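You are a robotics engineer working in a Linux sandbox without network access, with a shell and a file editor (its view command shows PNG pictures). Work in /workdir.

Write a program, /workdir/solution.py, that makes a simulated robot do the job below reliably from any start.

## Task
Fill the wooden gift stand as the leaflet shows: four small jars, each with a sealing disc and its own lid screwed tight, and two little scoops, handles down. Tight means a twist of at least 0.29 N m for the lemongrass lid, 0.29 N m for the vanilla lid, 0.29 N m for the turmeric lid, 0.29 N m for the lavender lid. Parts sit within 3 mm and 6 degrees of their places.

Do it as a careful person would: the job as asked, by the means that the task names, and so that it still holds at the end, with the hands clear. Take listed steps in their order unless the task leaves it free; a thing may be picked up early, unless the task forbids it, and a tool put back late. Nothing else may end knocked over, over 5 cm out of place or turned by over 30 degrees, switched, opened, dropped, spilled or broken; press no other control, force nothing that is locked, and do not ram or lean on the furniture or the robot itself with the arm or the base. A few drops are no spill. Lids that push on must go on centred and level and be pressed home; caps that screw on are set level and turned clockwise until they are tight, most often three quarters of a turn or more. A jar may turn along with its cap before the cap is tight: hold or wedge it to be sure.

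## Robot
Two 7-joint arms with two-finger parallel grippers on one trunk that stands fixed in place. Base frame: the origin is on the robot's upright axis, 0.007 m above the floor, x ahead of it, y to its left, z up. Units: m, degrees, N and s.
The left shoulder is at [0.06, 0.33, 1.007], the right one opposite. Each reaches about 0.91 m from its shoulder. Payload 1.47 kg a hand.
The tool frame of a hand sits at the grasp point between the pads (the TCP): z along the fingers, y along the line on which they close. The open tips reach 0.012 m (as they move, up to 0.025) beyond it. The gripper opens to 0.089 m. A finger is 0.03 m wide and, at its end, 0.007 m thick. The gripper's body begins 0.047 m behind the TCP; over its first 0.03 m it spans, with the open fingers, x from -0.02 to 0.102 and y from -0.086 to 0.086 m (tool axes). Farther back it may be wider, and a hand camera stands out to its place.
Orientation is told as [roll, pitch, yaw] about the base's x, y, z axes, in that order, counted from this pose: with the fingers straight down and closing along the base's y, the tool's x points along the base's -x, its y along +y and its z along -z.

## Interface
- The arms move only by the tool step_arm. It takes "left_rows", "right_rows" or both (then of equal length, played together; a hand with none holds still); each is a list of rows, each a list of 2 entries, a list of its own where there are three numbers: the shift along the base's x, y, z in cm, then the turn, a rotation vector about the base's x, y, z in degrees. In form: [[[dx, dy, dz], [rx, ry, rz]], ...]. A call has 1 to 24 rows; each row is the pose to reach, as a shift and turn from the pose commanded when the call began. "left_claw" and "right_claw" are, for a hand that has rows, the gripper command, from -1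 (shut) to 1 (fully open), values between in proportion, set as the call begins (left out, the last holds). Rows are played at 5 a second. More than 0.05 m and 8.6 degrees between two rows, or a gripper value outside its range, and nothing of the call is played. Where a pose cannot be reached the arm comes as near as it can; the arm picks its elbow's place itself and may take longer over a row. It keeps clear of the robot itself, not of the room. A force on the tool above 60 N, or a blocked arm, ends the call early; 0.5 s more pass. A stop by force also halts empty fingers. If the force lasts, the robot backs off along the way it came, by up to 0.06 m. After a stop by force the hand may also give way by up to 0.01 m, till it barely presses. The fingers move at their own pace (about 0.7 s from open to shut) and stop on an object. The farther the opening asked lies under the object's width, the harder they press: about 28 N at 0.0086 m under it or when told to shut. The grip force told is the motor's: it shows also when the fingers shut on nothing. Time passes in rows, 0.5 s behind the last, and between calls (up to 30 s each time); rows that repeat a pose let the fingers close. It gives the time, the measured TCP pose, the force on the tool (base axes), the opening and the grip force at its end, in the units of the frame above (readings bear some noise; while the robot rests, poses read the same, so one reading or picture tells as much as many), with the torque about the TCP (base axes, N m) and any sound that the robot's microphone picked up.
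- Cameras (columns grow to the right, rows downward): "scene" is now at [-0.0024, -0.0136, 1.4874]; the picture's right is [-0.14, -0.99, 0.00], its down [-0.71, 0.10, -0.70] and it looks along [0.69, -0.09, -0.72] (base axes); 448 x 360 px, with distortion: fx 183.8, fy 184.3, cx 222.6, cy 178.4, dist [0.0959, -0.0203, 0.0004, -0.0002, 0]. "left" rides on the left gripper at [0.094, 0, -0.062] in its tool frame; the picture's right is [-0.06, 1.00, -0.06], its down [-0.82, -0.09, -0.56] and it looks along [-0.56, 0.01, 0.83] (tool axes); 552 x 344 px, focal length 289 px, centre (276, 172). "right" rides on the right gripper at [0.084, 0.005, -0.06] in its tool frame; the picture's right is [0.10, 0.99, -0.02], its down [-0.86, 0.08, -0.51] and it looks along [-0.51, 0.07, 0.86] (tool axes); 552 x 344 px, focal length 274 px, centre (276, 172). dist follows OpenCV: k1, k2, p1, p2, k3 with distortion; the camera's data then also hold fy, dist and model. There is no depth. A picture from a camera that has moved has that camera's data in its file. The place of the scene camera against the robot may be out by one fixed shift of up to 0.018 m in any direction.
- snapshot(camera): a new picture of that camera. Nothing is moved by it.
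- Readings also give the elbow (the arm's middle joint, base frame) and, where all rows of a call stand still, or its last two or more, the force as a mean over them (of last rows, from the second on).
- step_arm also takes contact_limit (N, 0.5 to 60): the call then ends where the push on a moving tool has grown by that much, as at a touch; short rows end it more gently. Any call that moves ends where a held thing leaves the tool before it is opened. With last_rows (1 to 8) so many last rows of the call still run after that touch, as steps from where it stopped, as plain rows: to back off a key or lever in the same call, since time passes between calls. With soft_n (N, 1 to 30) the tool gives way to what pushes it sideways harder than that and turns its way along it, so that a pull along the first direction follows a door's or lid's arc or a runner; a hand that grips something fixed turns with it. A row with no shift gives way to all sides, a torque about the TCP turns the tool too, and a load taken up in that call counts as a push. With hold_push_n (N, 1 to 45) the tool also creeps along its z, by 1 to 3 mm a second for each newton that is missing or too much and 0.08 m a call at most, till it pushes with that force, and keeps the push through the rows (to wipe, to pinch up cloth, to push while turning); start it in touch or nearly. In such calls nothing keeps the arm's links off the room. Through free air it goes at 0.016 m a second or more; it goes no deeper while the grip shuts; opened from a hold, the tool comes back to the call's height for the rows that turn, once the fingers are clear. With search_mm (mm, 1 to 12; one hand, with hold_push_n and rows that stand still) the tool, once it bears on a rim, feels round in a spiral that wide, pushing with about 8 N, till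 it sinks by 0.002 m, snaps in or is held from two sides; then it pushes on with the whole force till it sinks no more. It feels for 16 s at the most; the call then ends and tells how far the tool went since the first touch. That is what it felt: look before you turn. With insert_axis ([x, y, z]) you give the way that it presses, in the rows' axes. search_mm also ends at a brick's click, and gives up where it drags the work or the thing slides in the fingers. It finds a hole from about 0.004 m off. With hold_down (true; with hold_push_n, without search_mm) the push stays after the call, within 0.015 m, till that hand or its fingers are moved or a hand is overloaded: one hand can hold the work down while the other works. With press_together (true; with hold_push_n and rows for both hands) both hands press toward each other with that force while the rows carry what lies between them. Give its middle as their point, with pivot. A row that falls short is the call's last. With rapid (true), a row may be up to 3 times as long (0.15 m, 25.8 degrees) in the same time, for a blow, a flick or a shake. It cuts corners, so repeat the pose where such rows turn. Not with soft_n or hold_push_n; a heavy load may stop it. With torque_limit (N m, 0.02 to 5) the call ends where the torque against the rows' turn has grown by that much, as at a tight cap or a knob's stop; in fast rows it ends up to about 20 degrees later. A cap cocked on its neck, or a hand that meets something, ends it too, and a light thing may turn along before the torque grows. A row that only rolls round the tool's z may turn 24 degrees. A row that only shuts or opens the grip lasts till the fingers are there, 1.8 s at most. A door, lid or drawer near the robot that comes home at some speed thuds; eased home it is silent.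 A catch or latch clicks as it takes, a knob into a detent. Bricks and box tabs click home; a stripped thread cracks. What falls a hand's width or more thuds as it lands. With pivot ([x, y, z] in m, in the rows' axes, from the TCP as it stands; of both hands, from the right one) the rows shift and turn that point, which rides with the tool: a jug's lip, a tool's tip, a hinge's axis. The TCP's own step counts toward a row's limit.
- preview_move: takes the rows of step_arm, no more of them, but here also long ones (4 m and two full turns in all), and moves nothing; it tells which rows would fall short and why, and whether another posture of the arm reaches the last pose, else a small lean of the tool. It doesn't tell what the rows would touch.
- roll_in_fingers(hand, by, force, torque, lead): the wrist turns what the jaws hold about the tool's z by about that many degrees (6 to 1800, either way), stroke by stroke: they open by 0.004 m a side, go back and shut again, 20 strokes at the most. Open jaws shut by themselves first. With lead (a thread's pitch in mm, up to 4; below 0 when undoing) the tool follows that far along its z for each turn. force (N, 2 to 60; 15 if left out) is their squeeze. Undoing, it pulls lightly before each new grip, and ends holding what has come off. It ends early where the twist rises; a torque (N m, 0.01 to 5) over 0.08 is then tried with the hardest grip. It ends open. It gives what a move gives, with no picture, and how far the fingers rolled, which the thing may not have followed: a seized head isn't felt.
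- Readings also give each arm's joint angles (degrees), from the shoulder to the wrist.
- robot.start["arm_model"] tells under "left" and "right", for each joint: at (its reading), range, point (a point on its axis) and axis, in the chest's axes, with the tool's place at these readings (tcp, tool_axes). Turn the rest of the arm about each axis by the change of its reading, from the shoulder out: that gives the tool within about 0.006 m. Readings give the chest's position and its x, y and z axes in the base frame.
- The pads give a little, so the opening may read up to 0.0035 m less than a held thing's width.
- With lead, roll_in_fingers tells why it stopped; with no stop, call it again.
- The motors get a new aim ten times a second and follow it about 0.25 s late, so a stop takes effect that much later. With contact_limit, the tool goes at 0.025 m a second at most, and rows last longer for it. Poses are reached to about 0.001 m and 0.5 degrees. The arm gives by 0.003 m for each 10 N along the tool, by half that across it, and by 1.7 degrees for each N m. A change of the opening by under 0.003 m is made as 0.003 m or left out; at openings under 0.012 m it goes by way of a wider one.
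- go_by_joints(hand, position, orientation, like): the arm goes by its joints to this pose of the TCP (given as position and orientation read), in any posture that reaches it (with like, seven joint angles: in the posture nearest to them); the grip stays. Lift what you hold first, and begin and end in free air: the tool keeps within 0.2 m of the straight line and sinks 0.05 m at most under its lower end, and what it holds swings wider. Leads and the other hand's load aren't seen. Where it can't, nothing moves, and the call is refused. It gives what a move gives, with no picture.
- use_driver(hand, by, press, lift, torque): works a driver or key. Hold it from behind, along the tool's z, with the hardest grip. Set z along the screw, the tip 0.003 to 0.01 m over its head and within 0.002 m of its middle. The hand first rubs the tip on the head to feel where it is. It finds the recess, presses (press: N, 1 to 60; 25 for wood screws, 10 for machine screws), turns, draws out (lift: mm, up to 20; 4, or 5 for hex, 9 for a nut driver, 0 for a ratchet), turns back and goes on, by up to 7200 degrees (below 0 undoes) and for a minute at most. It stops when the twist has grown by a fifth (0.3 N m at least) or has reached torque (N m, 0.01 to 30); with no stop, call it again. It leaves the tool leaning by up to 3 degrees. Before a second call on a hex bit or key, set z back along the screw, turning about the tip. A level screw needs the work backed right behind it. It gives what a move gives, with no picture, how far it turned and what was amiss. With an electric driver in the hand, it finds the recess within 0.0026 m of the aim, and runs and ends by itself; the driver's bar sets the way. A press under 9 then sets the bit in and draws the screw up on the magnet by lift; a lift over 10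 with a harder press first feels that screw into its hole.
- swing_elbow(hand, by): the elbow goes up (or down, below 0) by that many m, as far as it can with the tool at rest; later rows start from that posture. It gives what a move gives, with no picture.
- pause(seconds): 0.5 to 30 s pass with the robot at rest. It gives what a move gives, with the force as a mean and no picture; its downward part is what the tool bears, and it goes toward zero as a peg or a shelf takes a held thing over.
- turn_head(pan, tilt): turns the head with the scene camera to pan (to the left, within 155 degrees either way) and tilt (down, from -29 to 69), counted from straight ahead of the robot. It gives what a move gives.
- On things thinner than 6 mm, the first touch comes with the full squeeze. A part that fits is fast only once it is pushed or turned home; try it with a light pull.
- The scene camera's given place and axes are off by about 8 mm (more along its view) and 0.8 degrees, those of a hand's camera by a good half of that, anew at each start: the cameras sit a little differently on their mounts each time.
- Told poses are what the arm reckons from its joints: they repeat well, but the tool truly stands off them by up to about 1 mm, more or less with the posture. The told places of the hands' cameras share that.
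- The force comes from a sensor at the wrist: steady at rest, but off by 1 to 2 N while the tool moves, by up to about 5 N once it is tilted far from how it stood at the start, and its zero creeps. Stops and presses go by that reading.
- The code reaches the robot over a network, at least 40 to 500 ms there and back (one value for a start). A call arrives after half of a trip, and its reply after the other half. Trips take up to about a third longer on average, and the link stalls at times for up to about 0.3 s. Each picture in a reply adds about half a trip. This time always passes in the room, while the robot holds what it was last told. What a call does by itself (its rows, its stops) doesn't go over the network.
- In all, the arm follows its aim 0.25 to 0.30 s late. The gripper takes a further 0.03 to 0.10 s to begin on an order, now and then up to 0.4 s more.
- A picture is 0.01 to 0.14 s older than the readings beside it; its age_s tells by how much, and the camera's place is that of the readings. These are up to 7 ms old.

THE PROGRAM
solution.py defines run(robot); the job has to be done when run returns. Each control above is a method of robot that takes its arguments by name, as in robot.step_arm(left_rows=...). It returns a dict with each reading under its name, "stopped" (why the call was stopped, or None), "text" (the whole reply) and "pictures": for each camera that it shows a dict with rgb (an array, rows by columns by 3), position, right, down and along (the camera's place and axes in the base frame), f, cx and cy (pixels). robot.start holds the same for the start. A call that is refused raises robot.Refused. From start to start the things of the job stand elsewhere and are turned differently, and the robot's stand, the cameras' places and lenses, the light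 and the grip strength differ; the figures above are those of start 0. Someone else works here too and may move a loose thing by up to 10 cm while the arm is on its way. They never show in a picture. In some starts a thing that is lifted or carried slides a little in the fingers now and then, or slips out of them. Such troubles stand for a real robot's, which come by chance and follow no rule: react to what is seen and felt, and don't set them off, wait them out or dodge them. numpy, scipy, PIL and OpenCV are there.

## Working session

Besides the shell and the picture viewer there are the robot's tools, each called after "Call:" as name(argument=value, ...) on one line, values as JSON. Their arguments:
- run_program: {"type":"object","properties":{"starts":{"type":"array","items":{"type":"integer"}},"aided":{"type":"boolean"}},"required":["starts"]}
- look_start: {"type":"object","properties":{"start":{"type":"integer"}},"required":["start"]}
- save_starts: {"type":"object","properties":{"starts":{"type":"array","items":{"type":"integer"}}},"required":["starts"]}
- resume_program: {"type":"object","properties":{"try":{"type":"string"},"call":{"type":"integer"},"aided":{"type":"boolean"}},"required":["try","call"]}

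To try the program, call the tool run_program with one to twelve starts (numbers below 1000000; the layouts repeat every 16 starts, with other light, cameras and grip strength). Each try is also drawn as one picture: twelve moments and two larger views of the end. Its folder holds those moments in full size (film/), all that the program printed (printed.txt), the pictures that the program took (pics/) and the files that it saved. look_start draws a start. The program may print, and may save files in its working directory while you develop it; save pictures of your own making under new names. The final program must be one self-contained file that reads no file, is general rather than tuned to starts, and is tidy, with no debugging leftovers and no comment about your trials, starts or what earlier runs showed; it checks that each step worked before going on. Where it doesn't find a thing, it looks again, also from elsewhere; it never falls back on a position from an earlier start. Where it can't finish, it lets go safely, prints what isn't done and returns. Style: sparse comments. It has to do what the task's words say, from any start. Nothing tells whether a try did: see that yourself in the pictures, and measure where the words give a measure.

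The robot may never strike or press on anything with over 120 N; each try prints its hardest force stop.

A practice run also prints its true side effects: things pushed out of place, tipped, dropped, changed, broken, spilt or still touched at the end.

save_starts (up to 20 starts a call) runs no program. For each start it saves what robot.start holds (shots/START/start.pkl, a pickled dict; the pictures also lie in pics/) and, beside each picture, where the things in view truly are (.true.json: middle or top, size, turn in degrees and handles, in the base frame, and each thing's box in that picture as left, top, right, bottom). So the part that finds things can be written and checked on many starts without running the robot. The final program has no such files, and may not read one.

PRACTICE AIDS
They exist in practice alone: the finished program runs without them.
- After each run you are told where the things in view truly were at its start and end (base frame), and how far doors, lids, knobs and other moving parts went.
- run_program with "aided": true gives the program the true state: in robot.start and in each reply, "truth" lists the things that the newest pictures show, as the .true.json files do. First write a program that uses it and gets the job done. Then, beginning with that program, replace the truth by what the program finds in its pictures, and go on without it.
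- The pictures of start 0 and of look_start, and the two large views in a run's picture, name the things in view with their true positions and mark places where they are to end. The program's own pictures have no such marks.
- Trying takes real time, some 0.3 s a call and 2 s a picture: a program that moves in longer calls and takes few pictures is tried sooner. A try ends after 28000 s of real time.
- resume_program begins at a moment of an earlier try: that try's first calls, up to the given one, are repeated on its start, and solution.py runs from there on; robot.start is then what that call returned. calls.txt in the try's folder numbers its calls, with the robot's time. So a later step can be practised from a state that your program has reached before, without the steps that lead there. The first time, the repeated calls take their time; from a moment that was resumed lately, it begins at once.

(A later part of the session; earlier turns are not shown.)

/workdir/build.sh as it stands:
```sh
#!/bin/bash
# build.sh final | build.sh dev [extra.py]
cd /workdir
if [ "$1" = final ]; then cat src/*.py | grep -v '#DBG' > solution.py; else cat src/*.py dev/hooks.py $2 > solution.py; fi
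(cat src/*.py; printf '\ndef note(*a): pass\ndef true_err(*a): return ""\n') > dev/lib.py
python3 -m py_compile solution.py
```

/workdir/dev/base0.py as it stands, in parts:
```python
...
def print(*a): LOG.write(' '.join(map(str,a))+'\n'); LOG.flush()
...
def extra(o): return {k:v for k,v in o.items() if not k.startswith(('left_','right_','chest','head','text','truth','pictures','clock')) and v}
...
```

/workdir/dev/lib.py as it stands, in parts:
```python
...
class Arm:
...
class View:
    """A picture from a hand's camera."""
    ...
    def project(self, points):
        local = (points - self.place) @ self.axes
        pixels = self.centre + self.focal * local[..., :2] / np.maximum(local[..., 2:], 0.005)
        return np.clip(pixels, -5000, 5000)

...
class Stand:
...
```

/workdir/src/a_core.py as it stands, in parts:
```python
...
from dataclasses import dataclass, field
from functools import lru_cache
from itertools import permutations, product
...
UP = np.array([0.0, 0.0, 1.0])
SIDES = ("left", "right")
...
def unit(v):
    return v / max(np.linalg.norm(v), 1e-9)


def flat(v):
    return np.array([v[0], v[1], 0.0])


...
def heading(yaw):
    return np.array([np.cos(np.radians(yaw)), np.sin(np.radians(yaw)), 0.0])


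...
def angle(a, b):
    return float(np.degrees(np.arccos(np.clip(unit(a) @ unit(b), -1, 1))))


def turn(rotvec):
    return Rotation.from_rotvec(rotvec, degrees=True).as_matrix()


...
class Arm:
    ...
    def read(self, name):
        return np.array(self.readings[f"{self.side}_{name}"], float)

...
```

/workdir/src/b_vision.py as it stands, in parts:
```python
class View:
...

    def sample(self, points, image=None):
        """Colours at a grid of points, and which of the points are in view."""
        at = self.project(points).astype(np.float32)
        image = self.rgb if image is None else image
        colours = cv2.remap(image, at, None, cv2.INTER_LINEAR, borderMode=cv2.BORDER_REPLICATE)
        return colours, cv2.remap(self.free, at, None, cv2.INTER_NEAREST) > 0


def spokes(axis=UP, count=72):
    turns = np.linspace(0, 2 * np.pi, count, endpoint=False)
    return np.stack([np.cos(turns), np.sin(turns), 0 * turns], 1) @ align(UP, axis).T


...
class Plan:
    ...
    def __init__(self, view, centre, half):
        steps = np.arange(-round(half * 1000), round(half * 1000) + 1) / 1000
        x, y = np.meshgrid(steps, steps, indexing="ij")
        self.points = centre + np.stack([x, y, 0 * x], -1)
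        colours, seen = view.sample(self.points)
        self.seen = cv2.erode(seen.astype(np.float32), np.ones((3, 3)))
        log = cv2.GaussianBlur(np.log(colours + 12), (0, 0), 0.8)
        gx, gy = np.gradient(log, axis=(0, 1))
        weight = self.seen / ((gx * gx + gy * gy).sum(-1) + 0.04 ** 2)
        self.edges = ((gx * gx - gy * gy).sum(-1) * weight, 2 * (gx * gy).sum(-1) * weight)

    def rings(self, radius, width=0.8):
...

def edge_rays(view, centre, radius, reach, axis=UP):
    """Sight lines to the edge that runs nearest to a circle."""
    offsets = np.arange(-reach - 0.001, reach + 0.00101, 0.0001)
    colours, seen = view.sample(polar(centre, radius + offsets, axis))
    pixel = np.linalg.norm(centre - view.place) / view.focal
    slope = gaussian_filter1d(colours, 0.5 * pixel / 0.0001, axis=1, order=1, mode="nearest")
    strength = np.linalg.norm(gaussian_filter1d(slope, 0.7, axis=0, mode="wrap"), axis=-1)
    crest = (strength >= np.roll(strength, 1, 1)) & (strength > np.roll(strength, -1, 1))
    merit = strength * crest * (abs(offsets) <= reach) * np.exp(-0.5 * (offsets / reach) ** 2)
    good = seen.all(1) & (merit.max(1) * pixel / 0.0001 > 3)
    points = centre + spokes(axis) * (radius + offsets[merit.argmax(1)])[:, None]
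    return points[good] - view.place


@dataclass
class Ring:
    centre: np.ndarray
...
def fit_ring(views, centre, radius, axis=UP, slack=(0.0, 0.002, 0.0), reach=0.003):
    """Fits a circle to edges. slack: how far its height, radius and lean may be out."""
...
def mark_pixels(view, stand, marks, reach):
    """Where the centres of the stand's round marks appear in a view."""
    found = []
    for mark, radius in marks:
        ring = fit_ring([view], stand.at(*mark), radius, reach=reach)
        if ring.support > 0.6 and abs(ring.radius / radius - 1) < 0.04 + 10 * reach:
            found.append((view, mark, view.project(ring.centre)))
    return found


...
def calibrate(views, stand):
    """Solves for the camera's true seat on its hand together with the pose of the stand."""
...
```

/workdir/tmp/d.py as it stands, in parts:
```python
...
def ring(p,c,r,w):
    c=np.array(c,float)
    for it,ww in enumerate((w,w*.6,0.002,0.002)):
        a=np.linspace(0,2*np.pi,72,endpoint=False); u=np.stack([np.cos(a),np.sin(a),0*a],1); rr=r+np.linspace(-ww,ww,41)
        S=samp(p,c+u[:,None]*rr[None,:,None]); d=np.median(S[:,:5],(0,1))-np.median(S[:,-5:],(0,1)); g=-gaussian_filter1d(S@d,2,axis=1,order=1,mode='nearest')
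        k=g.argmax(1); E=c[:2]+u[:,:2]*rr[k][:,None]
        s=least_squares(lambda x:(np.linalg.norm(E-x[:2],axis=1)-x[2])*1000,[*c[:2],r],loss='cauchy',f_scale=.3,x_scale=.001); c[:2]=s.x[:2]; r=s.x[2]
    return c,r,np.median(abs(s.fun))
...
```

```bash
cd /workdir && for s in 0 2 3 5 6 7 9 10 11 12 13 14; do echo "== $s"; grep -E "calib|ERR|STOP|SOUND|small|little|END" runs/012_start$s/log.txt | sed -e 's/Stand(centre=array//; s/corners={})//; s/tilt 0 gift stand//' | cut -c1-140 | grep -vE "^\[[0-9]+\] (small|little)" | awk '{printf "%s | ", $0} END {print ""}' | sed -e 's/np.float64//g' | cut -c1-700; done
```

```text
== 0
[6] stand ([ 0.5595, -0.0725,  0.9175]), yaw=-101.17383824181474,  ERR [0.5 6.5 6.5]  | [20] calib 68 [ 0.0005  0.0033  0.0015  0.0087  0.4397 -0.0074 -0.0008 -0.006  -0.0074 -0.1932] 0.1100 | [20] right ([ 0.5587, -0.0785,  0.9101]), yaw=(-101.36708105047964),  ERR [-0.3  0.5 -0.9]  | [63] calib 70 [-0.0003 -0.0031  0.0033 -0.0698 -0.4398  0.4397 -0.     -0.0003  0.0005  0.0999] 0.0896 | [63] left ([ 0.5587, -0.0789,  0.9106]), yaw=(-101.26719783090438),  ERR [-0.3  0.1 -0.4]  | [102] END real 105 cpu 5 pics 47 | 
== 2
[6] stand ([ 0.578 , -0.159 ,  0.9175]), yaw=-96.7889745744388,  ERR [-3.   5.   3.5]  | [20] calib 69 [ 0.0027 -0.0021  0.0019 -0.0218  0.2493  0.1613  0.0032 -0.0046 -0.0041 -0.3937] 0.0766 | [20] right ([ 0.5812, -0.1636,  0.9134]), yaw=(-97.18264264242342),  ERR [ 0.2  0.4 -0.6]  | [63] calib 70 [-0.0039 -0.0018  0.0004  0.0641 -0.021   0.1995 -0.0002  0.     -0.0003  0.2998] 0.1002 | [63] left ([ 0.581 , -0.1636,  0.9131]), yaw=(-96.88281227175105),  ERR [ 0.   0.4 -0.9]  | [100] END real 106 cpu 4 pics 47 | 
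== 3
[6] stand ([0.66  , 0.073 , 0.9175]), yaw=-86.55261314813481,  ERR [ 8.  -3.   8.5]  | [20] calib 70 [-0.0045  0.0045 -0.0024 -0.5816  0.2944  0.2333 -0.0079  0.003  -0.009  -0.0509] 0.0837 | [20] right ([0.6521, 0.076 , 0.9085]), yaw=(-86.60351284583635),  ERR [ 0.1 -0.  -0.5]  | [63] calib 70 [ 0.0003  0.0003 -0.0021 -0.3585  0.1861  0.4997 -0.0003  0.0002  0.     -0.5229] 0.1020 | [63] left ([0.6518, 0.0762, 0.9086]), yaw=(-87.12636289953487),  ERR [-0.2  0.2 -0.4]  | [100] END real 112 cpu 5 pics 47 | 
== 5
[6] stand ([ 0.627 , -0.044 ,  0.9175]), yaw=-87.97863505964398,  ERR [ 3.  -0.   1.5]  | [20] calib 70 [-0.0016  0.0035 -0.0011 -0.0738  0.1153  0.1525 -0.0038 -0.0004 -0.002  -0.0938] 0.0857 | [20] right ([ 0.6232, -0.0444,  0.9155]), yaw=(-88.07245173593846),  ERR [-0.8 -0.4 -0.5]  | [63] calib 69 [ 0.0045  0.0013  0.0092 -0.4119 -0.0763 -0.5582  0.0004 -0.0005  0.0001 -0.0519] 0.0914 | [63] left ([ 0.6236, -0.0449,  0.9156]), yaw=(-88.12437003646956),  ERR [-0.4 -0.9 -0.4]  | [100] END real 112 cpu 5 pics 47 | 
== 6
[6] stand ([0.656 , 0.073 , 0.9175]), yaw=-82.79394299861673,  ERR [ 3.  -2.  -7.5]  | [20] calib 68 [-0.0051 -0.0014  0.0045 -0.1134  0.2011 -0.287  -0.0027  0.0017  0.0068  0.7178] 0.0777 | [20] right ([0.6533, 0.0747, 0.9243]), yaw=(-82.07613145939644),  ERR [ 0.3 -0.3 -0.7]  | [67] calib 70 [-0.0005  0.0018 -0.0026 -0.0241  0.3286 -0.0824  0.0006  0.0006 -0.0006  0.0995] 0.0883 | [67] left ([0.6538, 0.0753, 0.9238]), yaw=(-81.97660477986912),  ERR [ 0.8  0.3 -1.2]  | [80] END real 83 cpu 4 pics 37 | 
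== 7
[6] stand ([ 0.605 , -0.158 ,  0.9175]), yaw=-87.33699923393286,  ERR [ 4.   2.  -3.5]  | [20] calib 70 [-0.0009  0.0028 -0.0008 -0.1735  0.4377  0.3669 -0.0038 -0.0017  0.0034 -0.2718] 0.0989 | [20] right ([ 0.6012, -0.1597,  0.9209]), yaw=(-87.6087628491538),  ERR [ 0.2  0.3 -0.1]  | [63] calib 69 [-0.0007 -0.0027 -0.0039 -0.1209  0.2391 -0.1398 -0.0001 -0.0005  0.      0.5031] 0.1035 | [63] left ([ 0.6011, -0.1602,  0.921 ]), yaw=(-87.1056229445384),  ERR [ 0.1 -0.2 -0. ]  | [100] END real 97 cpu 4 pics 47 | 
== 9
[6] stand ([0.514 , 0.035 , 0.9175]), yaw=-87.27368900609373,  ERR [3.  5.  3.5]  | [20] calib 70 [ 0.0046  0.0035 -0.0051 -0.0239  0.1936 -0.0105 -0.0038 -0.0049 -0.0032  0.1886] 0.1516 | [20] right ([0.5102, 0.0301, 0.9143]), yaw=(-87.08507242957441),  ERR [-0.8  0.1  0.3]  | [63] calib 69 [-0.     -0.0004 -0.0029 -0.3377 -0.256   0.389   0.0003  0.0001 -0.0004 -0.5788] 0.0901 | [63] left ([0.5105, 0.0302, 0.9139]), yaw=(-87.66391203138261),  ERR [-0.5  0.2 -0.1]  | [100] END real 100 cpu 4 pics 47 | 
== 10
[6] stand ([ 0.67  , -0.138 ,  0.9175]), yaw=-95.5721978039638,  ERR [3.  3.  2.5]  | [20] calib 70 [-0.0017  0.0021 -0.0108 -0.3624  0.0675 -0.0798 -0.0023 -0.0025 -0.0024  0.6831] 0.0668 | [20] right ([ 0.6677, -0.1405,  0.9151]), yaw=(-94.88905395229452),  ERR [0.7 0.5 0.1]  | [63] calib 68 [-0.0017 -0.0006  0.0099  0.1902  0.149  -0.1994  0.0007 -0.0006 -0.0002  0.1924] 0.1123 | [63] left ([ 0.6684, -0.1411,  0.9149]), yaw=(-94.69668587883007),  ERR [ 1.4 -0.1 -0.1]  | [100] END real 119 cpu 4 pics 47 | 
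== 11
[6] stand ([ 0.5995, -0.0875,  0.9175]), yaw=-99.35297925009326,  ERR [ 5.5 -4.5 -4.5]  | [20] calib 70 [-0.0028  0.0037  0.0005 -0.1845 -0.1942 -0.3417 -0.0054  0.0048  0.0042  0.3897] 0.1047 | [20] right ([ 0.5941, -0.0827,  0.9217]), yaw=(-98.96325096845084),  ERR [ 0.1  0.3 -0.3]  | [63] calib 68 [-0.0018  0.0007 -0.0025 -0.5824  0.0736  0.2793  0.0003  0.0001 -0.0002 -0.1306] 0.1116 | [63] left ([ 0.5943, -0.0826,  0.9216]), yaw=(-99.09381596949903),  ERR [ 0.3  0.4 -0.4]  | [100] END real 104 cpu 4 pics 47 | 
== 12
[6] stand ([0.688 , 0.052 , 0.9175]), yaw=-92.72631099390628,  ERR [ 1.  -2.   5.5]  | [20] calib 70 [-0.0026  0.0008  0.0005 -0.0915  0.2271 -0.108  -0.0012  0.0024 -0.0057  0.7669] 0.0519 | [20] right ([0.6868, 0.0544, 0.9118]), yaw=(-91.95943367317271),  ERR [-0.2  0.4 -0.2]  | [63] calib 67 [ 0.0018 -0.0058 -0.0003 -0.2758 -0.323  -0.1843  0.0001 -0.0002  0.      0.3692] 0.0837 | [63] left ([0.6869, 0.0541, 0.9119]), yaw=(-91.59025027267292),  ERR [-0.1  0.1 -0.1]  | [100] END real 103 cpu 4 pics 47 | 
== 13
[6] stand ([ 0.5345, -0.0785,  0.9175]), yaw=-92.75910765862028,  ERR [0.5 0.5 6.5]  | [20] calib 70 [ 0.0017 -0.003  -0.0057 -0.2185 -0.2165  0.3884 -0.001  -0.0003 -0.0062 -0.13  ] 0.0669 | [20] right ([ 0.5335, -0.0788,  0.9113]), yaw=(-92.88914726563073),  ERR [-0.5  0.2  0.3]  | [63] calib 70 [ 0.0015  0.      0.0064 -0.1713  0.2648 -0.0841  0.0005 -0.0004 -0.0001 -0.103 ] 0.0847 | [63] left ([ 0.534 , -0.0792,  0.9112]), yaw=(-92.99215165657002),  ERR [-0.  -0.2  0.2]  | [100] END real 101 cpu 4 pics 47 | 
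== 14
[6] stand ([0.6165, 0.0295, 0.9175]), yaw=-92.6942842898561,  ERR [ 4.5 -0.5 -1.5]  | [20] calib 69 [-0.0019  0.0016 -0.0011 -0.2826  0.0153  0.1761 -0.0038  0.0009  0.0016  0.018 ] 0.0693 | [20] right ([0.6127, 0.0304, 0.9191]), yaw=(-92.67628140727375),  ERR [0.7 0.4 0.1]  | [63] calib 70 [ 0.0008  0.0004 -0.0061 -0.4339  0.4354 -0.2934  0.0004 -0.0001 -0.0002  0.2991] 0.0996 | [63] left ([0.6132, 0.0303, 0.9189]), yaw=(-92.37714098716664),  ERR [ 1.2  0.3 -0.1]  | [100] END real 109 cpu 4 pics 47 | 
```

```bash
cd /workdir && cat > dev/off.py <<'E'
import pickle,sys,glob,importlib,numpy as np,cv2
sys.path.insert(0,'/workdir/dev')
from lib import *
import lib
np.set_printoptions(precision=4,suppress=True,linewidth=200)
class FakeRobot:
    def __init__(s,start): s.start=start
class Data:
    def __init__(s,path):
        s.path=path; d=s.d=pickle.load(open(path+'/data.pkl','rb')); s.extra=d['extra'] or {}; s.tags=s.extra.get('tags')
        if 'stand' in s.extra: s.stand=Stand(*s.extra['stand'])
        s.truth=d['pics'][0]['truth']; s.known=d['known']
    def view(s,i):
        p=s.d['pics'][i]; a=Arm(FakeRobot(s.d['start']),dict(p['state']),p['side']); a.camera_fix=s.extra.get(p['side'],np.zeros(6))
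        v=View(a,dict(p['pic'],rgb=cv2.imdecode(p['pic']['rgb'],1))); v.i=i; v.n=p['n']; v.truth=p['truth']; return v
    def views(s,pref): return [s.view(i) for i,t in enumerate(s.tags) if t.startswith(pref)]
    def things(s,key): return [x for x in s.truth if key(x['name'])]
def foot(x): return np.array([*x['centre'][:2],x['foot_top_z'][0]])
def img(v): return np.ascontiguousarray(np.clip(v.rgb,0,255).astype(np.uint8)[...,::-1])
def tile(ims,cols,out,sc=1):
    ims=[cv2.resize(i,None,fx=sc,fy=sc,interpolation=cv2.INTER_CUBIC if sc>1 else cv2.INTER_AREA) for i in ims]
    H=max(i.shape[0] for i in ims);W=max(i.shape[1] for i in ims)
    ims=[np.pad(i,((0,H-i.shape[0]),(0,W-i.shape[1]),(0,0))) for i in ims]
    while len(ims)%cols: ims.append(ims[0]*0)
    cv2.imwrite(out,np.vstack([np.hstack(ims[i:i+cols]) for i in range(0,len(ims),cols)]))
def crop(v,point,half,size,im=None):
    c=v.project(point); r=half*v.focal/np.linalg.norm(point-v.place); k=size/2/r
    M=np.array([[k,0,size/2-k*c[0]],[0,k,size/2-k*c[1]]])
    out=cv2.warpAffine(img(v) if im is None else im,M,(size,size),flags=cv2.INTER_CUBIC)
    return out,(lambda P: (v.project(P)@M[:,:2].T+M[:,2]))
def draw(im,pts,col,closed=True): cv2.polylines(im,[np.round(pts*16).astype(np.int32)],closed,col,1,cv2.LINE_AA,4)
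RUNS=['runs/011_start4']+[f'runs/012_start{s}' for s in (0,2,3,5,6,7,9,10,11,12,13,14)]
E
cat > /tmp/t.py <<'E'
import sys; sys.path.insert(0,'/workdir/dev')
from off import *
ims=[]
for r in RUNS[1:]:
    D=Data(r); v=D.views('lsurvey')[2]; im=img(v); cv2.putText(im,r[-7:],(5,15),0,.5,(0,255,255)); ims.append(im)
tile(ims,3,'/tmp/a.png')
E
python3 /tmp/t.py
```

```text
(no output)
```

View /tmp/a.png

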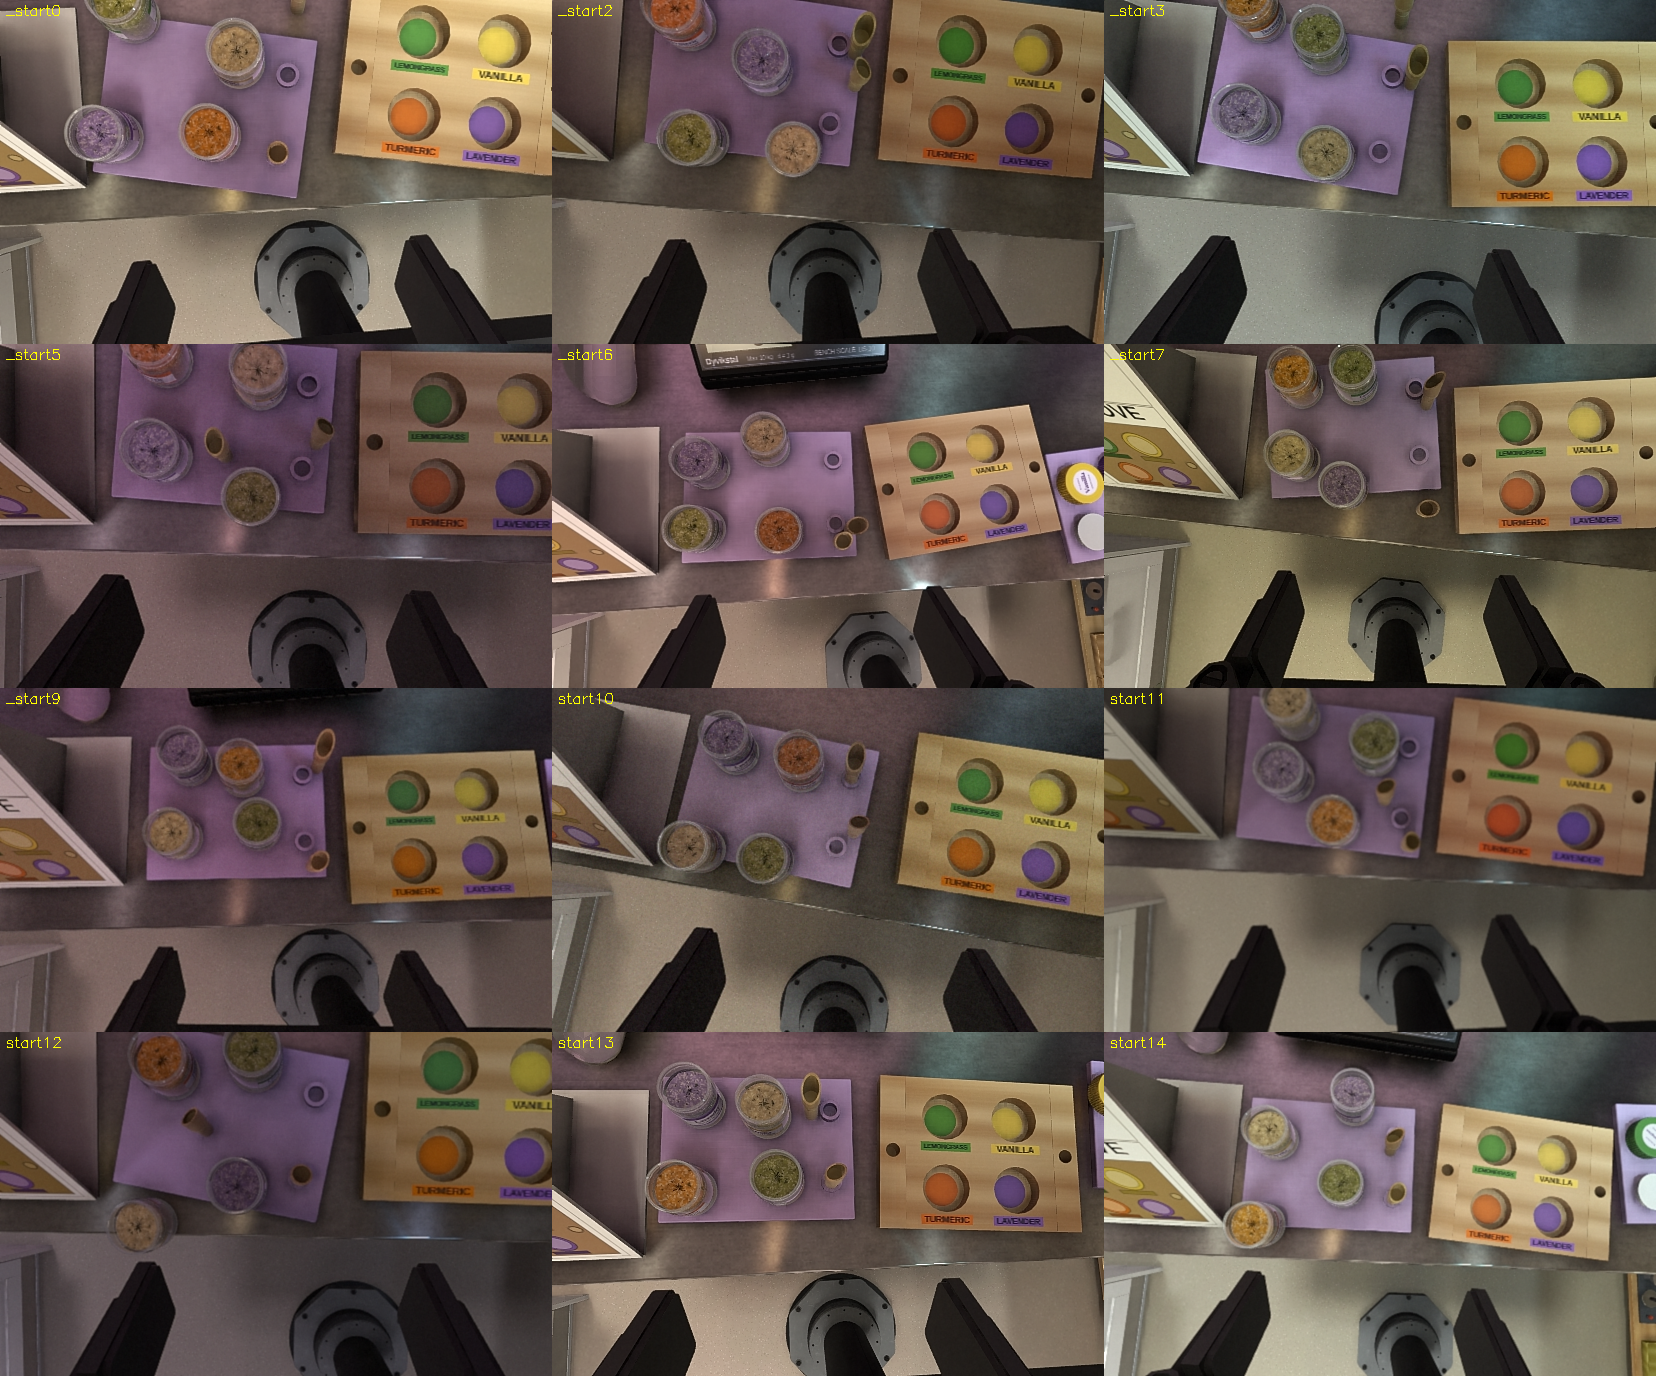

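```bash
cd /workdir && cat > /tmp/t.py <<'E'
import sys; sys.path.insert(0,'/workdir/dev')
from off import *
ims=[]
for r in [RUNS[i] for i in (1,4,9,11)]:
    D=Data(r)
    for x in D.things(lambda n:n.startswith('small')):
        for pre in ('back ','hover '):
            v=D.views(pre+x['name'])[0]; im,P=crop(v,foot(x)+.036*UP,.042,200); ims.append(im)
tile(ims,8,'/tmp/a.png')
ims=[]
for r in [RUNS[i] for i in (0,1,2,4,9,10)]:
    D=Data(r)
    for k,x in enumerate(D.things(lambda n:n.startswith('little'))):
        for v in [D.views('leaflet')[1],D.views('lsurvey')[2]]+[D.views(pre+x['name'])[k] for pre in ('back ','hover ')]:
            im,P=crop(v,foot(x)+.04*UP,.035,200); ims.append(im)
tile(ims,8,'/tmp/b.png')
E
python3 /tmp/t.py
```

```text
(no output)
```

View /tmp/a.png

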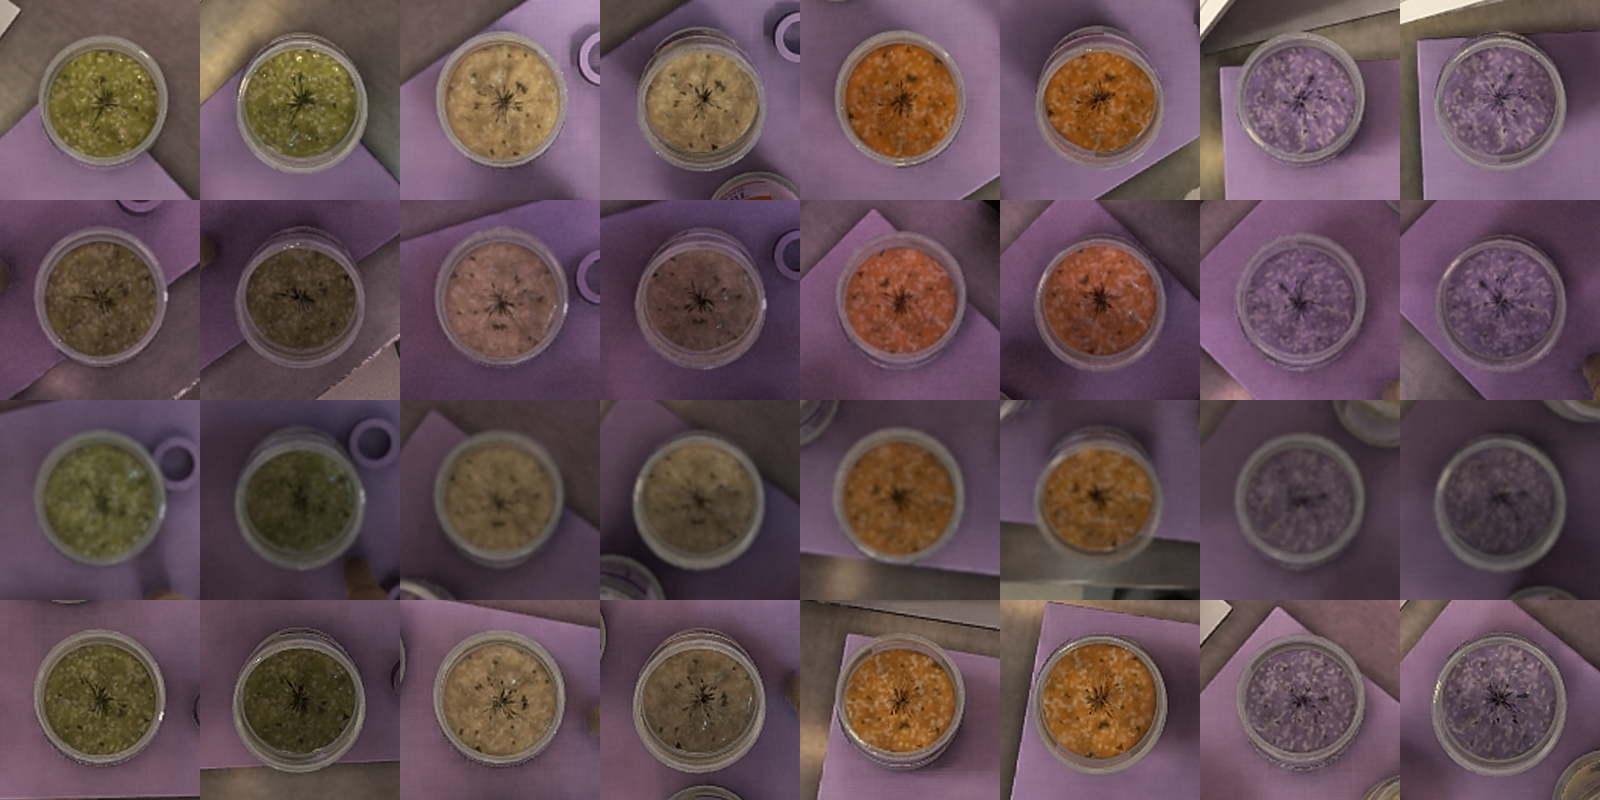

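View /tmp/b.png

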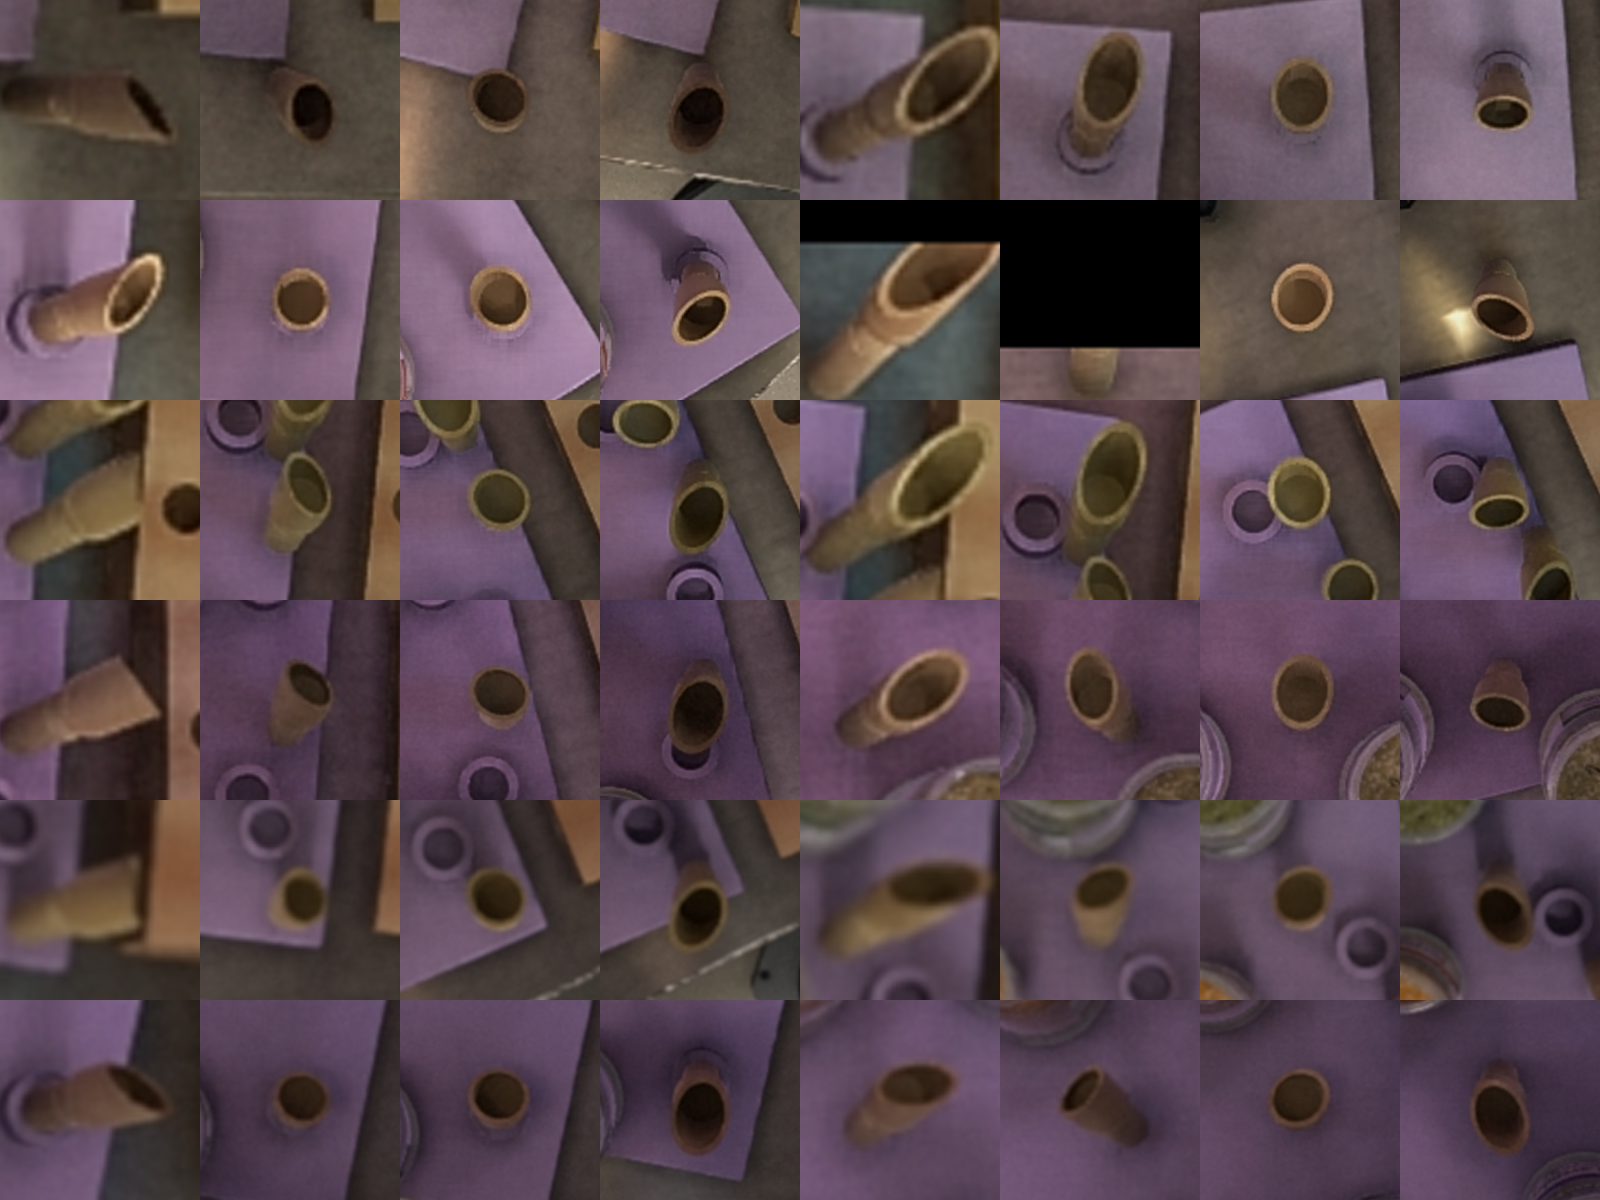

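```bash
cd /workdir && cp src/b_vision.py dev/b_vision_old.txt && python3 - <<'E'
s=open('src/b_vision.py').read()
head=s[:s.index('def spokes')]
head=head.rstrip()+'''

    def cross(self, edges):
        """Where short pieces of edge appear, the way across each, and whether it is in view."""
        start, end = np.moveaxis(self.project(edges), -2, 0)
        across = (end - start)[..., ::-1] * [1, -1]
        return start, across / (np.linalg.norm(across, axis=-1, keepdims=True) + 1e-9)

    @cached_property
    def grain(self):
        return np.stack(edge_field(self.rgb), -1)

    def match(self, edges):
        """For many outlines at once, how well each piece runs along an edge of the picture."""
        at, across = self.cross(edges)
        grain, seen = self.pick(at, self.grain)
        x, y = across[..., 0], across[..., 1]
        return (grain[..., 0] * (y * y - x * x) + grain[..., 1] * 2 * x * y) * seen, seen

    def trace(self, edges, reach, lit):
        """The picture's edge next to each piece. With lit, only edges that are lighter on the left."""
        at, across = self.cross(edges)
        reach = max(reach * self.focal / np.linalg.norm(edges[:, 0].mean(0) - self.place), 1.2)
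        offsets = np.arange(-reach - 2, reach + 2.01, 0.125)
        colours, seen = self.pick(at[:, None] + across[:, None] * offsets[:, None], self.rgb)
        slope = gaussian_filter1d(8 * colours, 4, axis=1, order=1, mode="nearest")
        slope = gaussian_filter1d(slope, 0.7, axis=0)
        strength = np.linalg.norm(slope, axis=-1)
        crest = (strength >= np.roll(strength, 1, 1)) & (strength > np.roll(strength, -1, 1))
        merit = strength * crest * (abs(offsets) <= reach) * np.exp(-0.5 * (offsets / reach) ** 2)
        if lit:
            merit *= slope.sum(-1) > 0
        good = seen.all(1) & (merit.max(1) > 2)
        return good, (at + across * offsets[merit.argmax(1), None])[good], across[good]


def edge_field(rgb):
    """The doubled direction of the edge at each pixel, of length 1 where it is distinct."""
    log = cv2.GaussianBlur(np.log(rgb + 12), (0, 0), 0.8)
    a, b = np.gradient(log, axis=(0, 1))
    weight = 1 / ((a * a + b * b).sum(-1) + 0.04 ** 2)
    return (a * a - b * b).sum(-1) * weight, 2 * (a * b).sum(-1) * weight


'''
head=head.replace('''    def sample(self, points, image=None):
        """Colours at a grid of points, and which of the points are in view."""
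        at = self.project(points).astype(np.float32)
        image = self.rgb if image is None else image
        colours = cv2.remap(image, at, None, cv2.INTER_LINEAR, borderMode=cv2.BORDER_REPLICATE)
        return colours, cv2.remap(self.free, at, None, cv2.INTER_NEAREST) > 0
''','''    def pick(self, pixels, image):
        at = pixels.astype(np.float32)
        values = cv2.remap(image, at, None, cv2.INTER_LINEAR, borderMode=cv2.BORDER_REPLICATE)
        return values, cv2.remap(self.free, at, None, cv2.INTER_NEAREST) > 0

    def sample(self, points):
        """Colours at a grid of points, and which of the points are in view."""
        return self.pick(self.project(points), self.rgb)
''').replace('appear, the way across each, and whether it is in view','appear, and the way across each')
mid=s[s.index('def spokes'):s.index('def edge_rays')]
mid=mid.replace('''        log = cv2.GaussianBlur(np.log(colours + 12), (0, 0), 0.8)
        gx, gy = np.gradient(log, axis=(0, 1))
        weight = self.seen / ((gx * gx + gy * gy).sum(-1) + 0.04 ** 2)
        self.edges = ((gx * gx - gy * gy).sum(-1) * weight, 2 * (gx * gy).sum(-1) * weight)
''','''        self.edges = [self.seen * part for part in edge_field(colours)]
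''')
new='''def circle(centre, radius, axis=UP, count=72):
    """Pieces of edge, each a point and a point just beyond it; the inside is on their left."""
    out = spokes(axis, count)
    return centre + np.stack([out * radius, out * radius + 0.001 * np.cross(axis, out)], 1)


def line(a, b, count):
    points = np.linspace(a, b, count + 2)[1:-1]
    return np.stack([points, points + 0.001 * unit(b - a)], 1)


def fit(views, outline, slack, reach, lit=False):
    """Shifts a model until its edges lie on those in the views.

    outline(change, view) gives the edges; slack tells how far each entry of change may be out.
    Returns the change and the share of the edges that was found."""
    slack = np.array(slack, float)
    x = np.zeros(len(slack))

    def misses(x):
        return np.concatenate([((view.project(outline(x * slack, view)[good, 0]) - found) * across).sum(1)
                               for view, (good, found, across) in zip(views, traces)])

    for within, spread in ((reach, 1.5), (max(reach * 0.6, 0.0012), 0.7), (0.0012, 0.4)):
        traces = [view.trace(outline(x * slack, view), within, lit) for view in views]
        if sum(good.sum() for good, _, _ in traces) < 16:
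            return x * slack, 0.0
        x = least_squares(lambda x: np.r_[misses(x), 0.4 * x], x, loss="cauchy", f_scale=spread,
                          max_nfev=25).x
    return x * slack, float((abs(misses(x)) < 0.8).sum() / sum(len(good) for good, _, _ in traces))


'''
tail=s[s.index('@dataclass\nclass Stand'):]
tail=tail.replace('''        ring = fit_ring([view], stand.at(*mark), radius, reach=reach)
        if ring.support > 0.6 and abs(ring.radius / radius - 1) < 0.04 + 10 * reach:
            found.append((view, mark, view.project(ring.centre)))
''','''        centre, ring = stand.at(*mark), circle(np.zeros(3), radius)
        (x, y, growth), support = fit([view], lambda d, _: centre + flat(d) + ring * (1 + d[2]),
                                      (0.02, 0.02, 0.1), reach)
        if support > 0.6 and abs(growth) < 0.04 + 10 * reach:
            found.append((view, mark, view.project(centre + [x, y, 0])))
''')
open('src/b_vision.py','w').write(head+mid+new+tail)
c=open('src/a_core.py').read().replace('import lru_cache','import cached_property, lru_cache')
open('src/a_core.py','w').write(c)
E
./build.sh dev dev/collect.py
cat > /tmp/t.py <<'E'
import sys,time; sys.path.insert(0,'/workdir/dev')
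from off import *
lib.note=lambda *a:print(a[1],round(a[3],3),end=' ')
for r in RUNS[:6]:
    D=Data(r); V=D.views('cal')
    for s in SIDES:
        t=time.time(); fix,st=calibrate([v for v in V if v.arm.side==s],D.stand); print(np.round(fix-D.extra[s],4),round(time.time()-t,1))
# geometry: jar
out=[];out2=[];out3=[]
for r in RUNS:
    D=Data(r)
    for x in D.things(lambda n:n.startswith('small')):
        V=D.views('back '+x['name'])+D.views('hover '+x['name'])
        if not V: continue
        f=foot(x)
        d,s=fit(V,lambda d,v:circle(f+d[:3]+.046*UP,.0255+d[3]),(.01,.01,.01,.002),.0013); out.append([*d*1000,s])
        d,s=fit(V,lambda d,v:circle(f+d[:3]+.034*UP,.0235+d[3]),(.01,.01,.01,.002),.0013); out2.append([*d*1000,s])
for o in out,out2:
    o=np.array(o); print(np.median(o,0),o.std(0))
def rim(c,r,yaw,slope):
    e=circle(np.zeros(3),r,count=36); return c+e+UP*(e@heading(yaw))[...,None]*slope
for r in RUNS:
    D=Data(r)
    for k,x in enumerate(D.things(lambda n:n.startswith('little'))):
        if not D.views('back '+x['name']): continue
        V=[D.views(pre+x['name'])[k] for pre in ('back ','hover ')]+D.views('lsurvey')[1:]
        f=foot(x)
        H=[(dy,z) for dy in range(0,360,15) for z in np.arange(.054,.066,.002)]
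        E=np.array([rim(f+z*UP,.0078,x['yaw']+dy,1) for dy,z in H]); sc=sum(v.match(E)[0].mean(1) for v in V); dy,z=H[sc.argmax()]
        d,s=fit(V,lambda d,v:rim(f+d[:3]+z*UP,.0078+d[3],x['yaw']+dy+d[4],1+d[5])[:,::-1],(.01,.01,.01,.002,30,.3),.0015,True)
        d2,s2=fit(V,lambda e,v:rim(f+d[:3]+z*UP,.0095+e[0],x['yaw']+dy+d[4],1+d[5]),(.002,),.001,True)
        print(r[-7:],np.round([*(turn(-x['yaw']*UP)@d[:3]*1000+[0,0,z*1000]),7.8+d[3]*1000,dy+d[4],1+d[5],s,9.5+1000*d2[0],s2],2))
E
python3 /tmp/t.py
```

```text
68 0.089 [-0.      0.     -0.      0.0061  0.0043  0.0233] 1.1
68 0.088 [-0.      0.     -0.      0.0005  0.0002  0.0051] 1.0
70 0.089 [ 0.      0.      0.      0.0045 -0.0021 -0.0076] 1.0
68 0.111 [-0.     -0.     -0.     -0.0016  0.0007  0.0032] 1.0
70 0.1 [ 0.      0.     -0.      0.0088 -0.0026 -0.0143] 1.0
69 0.081 [-0.     -0.      0.      0.0001  0.0047  0.0052] 1.0
70 0.105 [ 0.      0.      0.      0.002  -0.0032  0.0011] 1.0
70 0.089 [ 0.     -0.0001  0.     -0.0064 -0.0051  0.0035] 1.1
70 0.094 [-0.     -0.      0.      0.0023  0.0082 -0.0222] 1.1
70 0.086 [-0.      0.     -0.      0.0032  0.0014  0.0056] 1.1
70 0.094 [-0.     -0.     -0.     -0.0018  0.0013 -0.0087] 1.1
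68 0.075 [-0.     -0.     -0.     -0.0041  0.0051  0.0267] 1.2
[-0.0648  0.122  -1.5806  0.2286  0.8924] [0.4771 0.4971 0.9465 0.1407 0.0773]
[ 0.1168 -0.0126 -0.1669 -0.1081  0.8125] [0.433  0.4496 1.7484 0.4212 0.0678]
_start4 [-0.72  0.4  57.49  7.73 89.01  1.35  0.98  9.71  0.32]
_start4 [ 0.75 -0.6  57.06  7.76 91.63  1.44  0.99  9.73  0.48]
_start0 [-0.53 -0.82 57.    7.71 90.1   1.44  0.97  9.54  0.76]
_start0 [ 0.75 -0.16 57.23  7.77 90.13  1.34  0.73  9.6   0.69]
_start2 [-0.49  0.26 56.29  7.72 89.37  1.42  0.98  9.58  0.75]
_start2 [-0.02  0.31 56.51  7.75 90.88  1.41  1.    9.59  0.93]
_start3 [ 0.22 -0.29 56.9   7.8  92.02  1.41  0.98  9.57  0.74]
_start3 [-0.46 -0.19 56.86  7.82 91.24  1.36  0.73  9.68  0.44]
_start5 [ 0.24 -0.51 56.96  7.79 88.77  1.37  1.    9.62  0.37]
_start5 [ 0.23  0.17 56.58  7.73 88.96  1.43  0.99  9.71  0.87]
_start7 [-1.03 -0.2  56.83  7.73 91.75  1.39  1.    9.58  0.92]
_start7 [-0.46  0.14 57.49  7.76 89.47  1.35  0.98  9.7   0.47]
_start9 [-0.33 -0.51 56.3   7.65 92.24  1.5   0.77  9.92  0.7 ]
_start9 [  0.6   -0.19  53.97   8.05 115.02   0.96   0.73  10.37   0.59]
start10 [ 0.82 -0.76 56.6   7.77 90.61  1.31  0.95  9.46  0.27]
start10 [-0.47  0.92 56.36  7.71 91.58  1.41  1.    9.55  0.72]
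start11 [-0.23  0.73 56.9   7.55 83.58  1.53  0.94  9.92  0.42]
start11 [ 0.44  0.21 56.71  7.64 90.78  1.37  0.98 10.29  0.28]
start12 [-0.03 -0.12 57.56  7.73 88.31  1.39  0.97  9.84  0.22]
start12 [ 0.95 -0.12 56.7   7.71 91.64  1.44  0.97  9.55  0.4 ]
start13 [ 0.21  0.72 56.08  7.79 90.07  1.37  0.97  9.63  0.42]
start13 [ 0.24 -0.04 57.49  7.78 90.11  1.38  0.98  9.51  0.93]
start14 [ 0.17  1.12 58.16  7.66 92.33  1.5   1.    9.88  0.42]
start14 [-0.57 -0.66 57.13  7.73 88.51  1.4   0.96  9.88  0.32]
```

```bash
cd /workdir && cat > /tmp/t.py <<'E'
import sys,time; sys.path.insert(0,'/workdir/dev')
from off import *
C=[]
for r in RUNS:
    D=Data(r)
    V=[D.view(i) for i in range(len(D.tags))]
    for x in D.things(lambda n:n.startswith('little')):
        f=foot(x)
        for v in V:
            to=f+.03*UP-v.place; side=unit(np.cross(UP,to))
            u,z=np.meshgrid(np.arange(-.02,.02,.0002),np.arange(.08,-.012,-.0002))
            col,seen=v.sample(f+u[...,None]*side+z[...,None]*UP)
            if seen.mean()>.95: C.append((angle(to,-UP)+8/np.linalg.norm(to),col,angle(to,-UP)))
C.sort(key=lambda c:-c[0]); ims=[]
for _,col,a in C[:16]:
    im=np.ascontiguousarray(np.clip(col*1.4,0,255).astype(np.uint8)[...,::-1])
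    for z in range(0,80,10): cv2.line(im,(0,400-5*z),(20,400-5*z),(0,255,255)); cv2.putText(im,str(z),(0,397-5*z),0,.4,(0,255,255))
    for u in(-9.5,-7,7,9.5):
        for z in range(0,80,5): cv2.circle(im,(int(100+5*u),400-5*z),1,(0,255,0),-1)
    cv2.putText(im,f'{a:.0f}',(160,15),0,.5,(0,255,255)); ims.append(im)
tile(ims,8,'/tmp/a.png')
E
python3 /tmp/t.py
```

```text
(no output)
```

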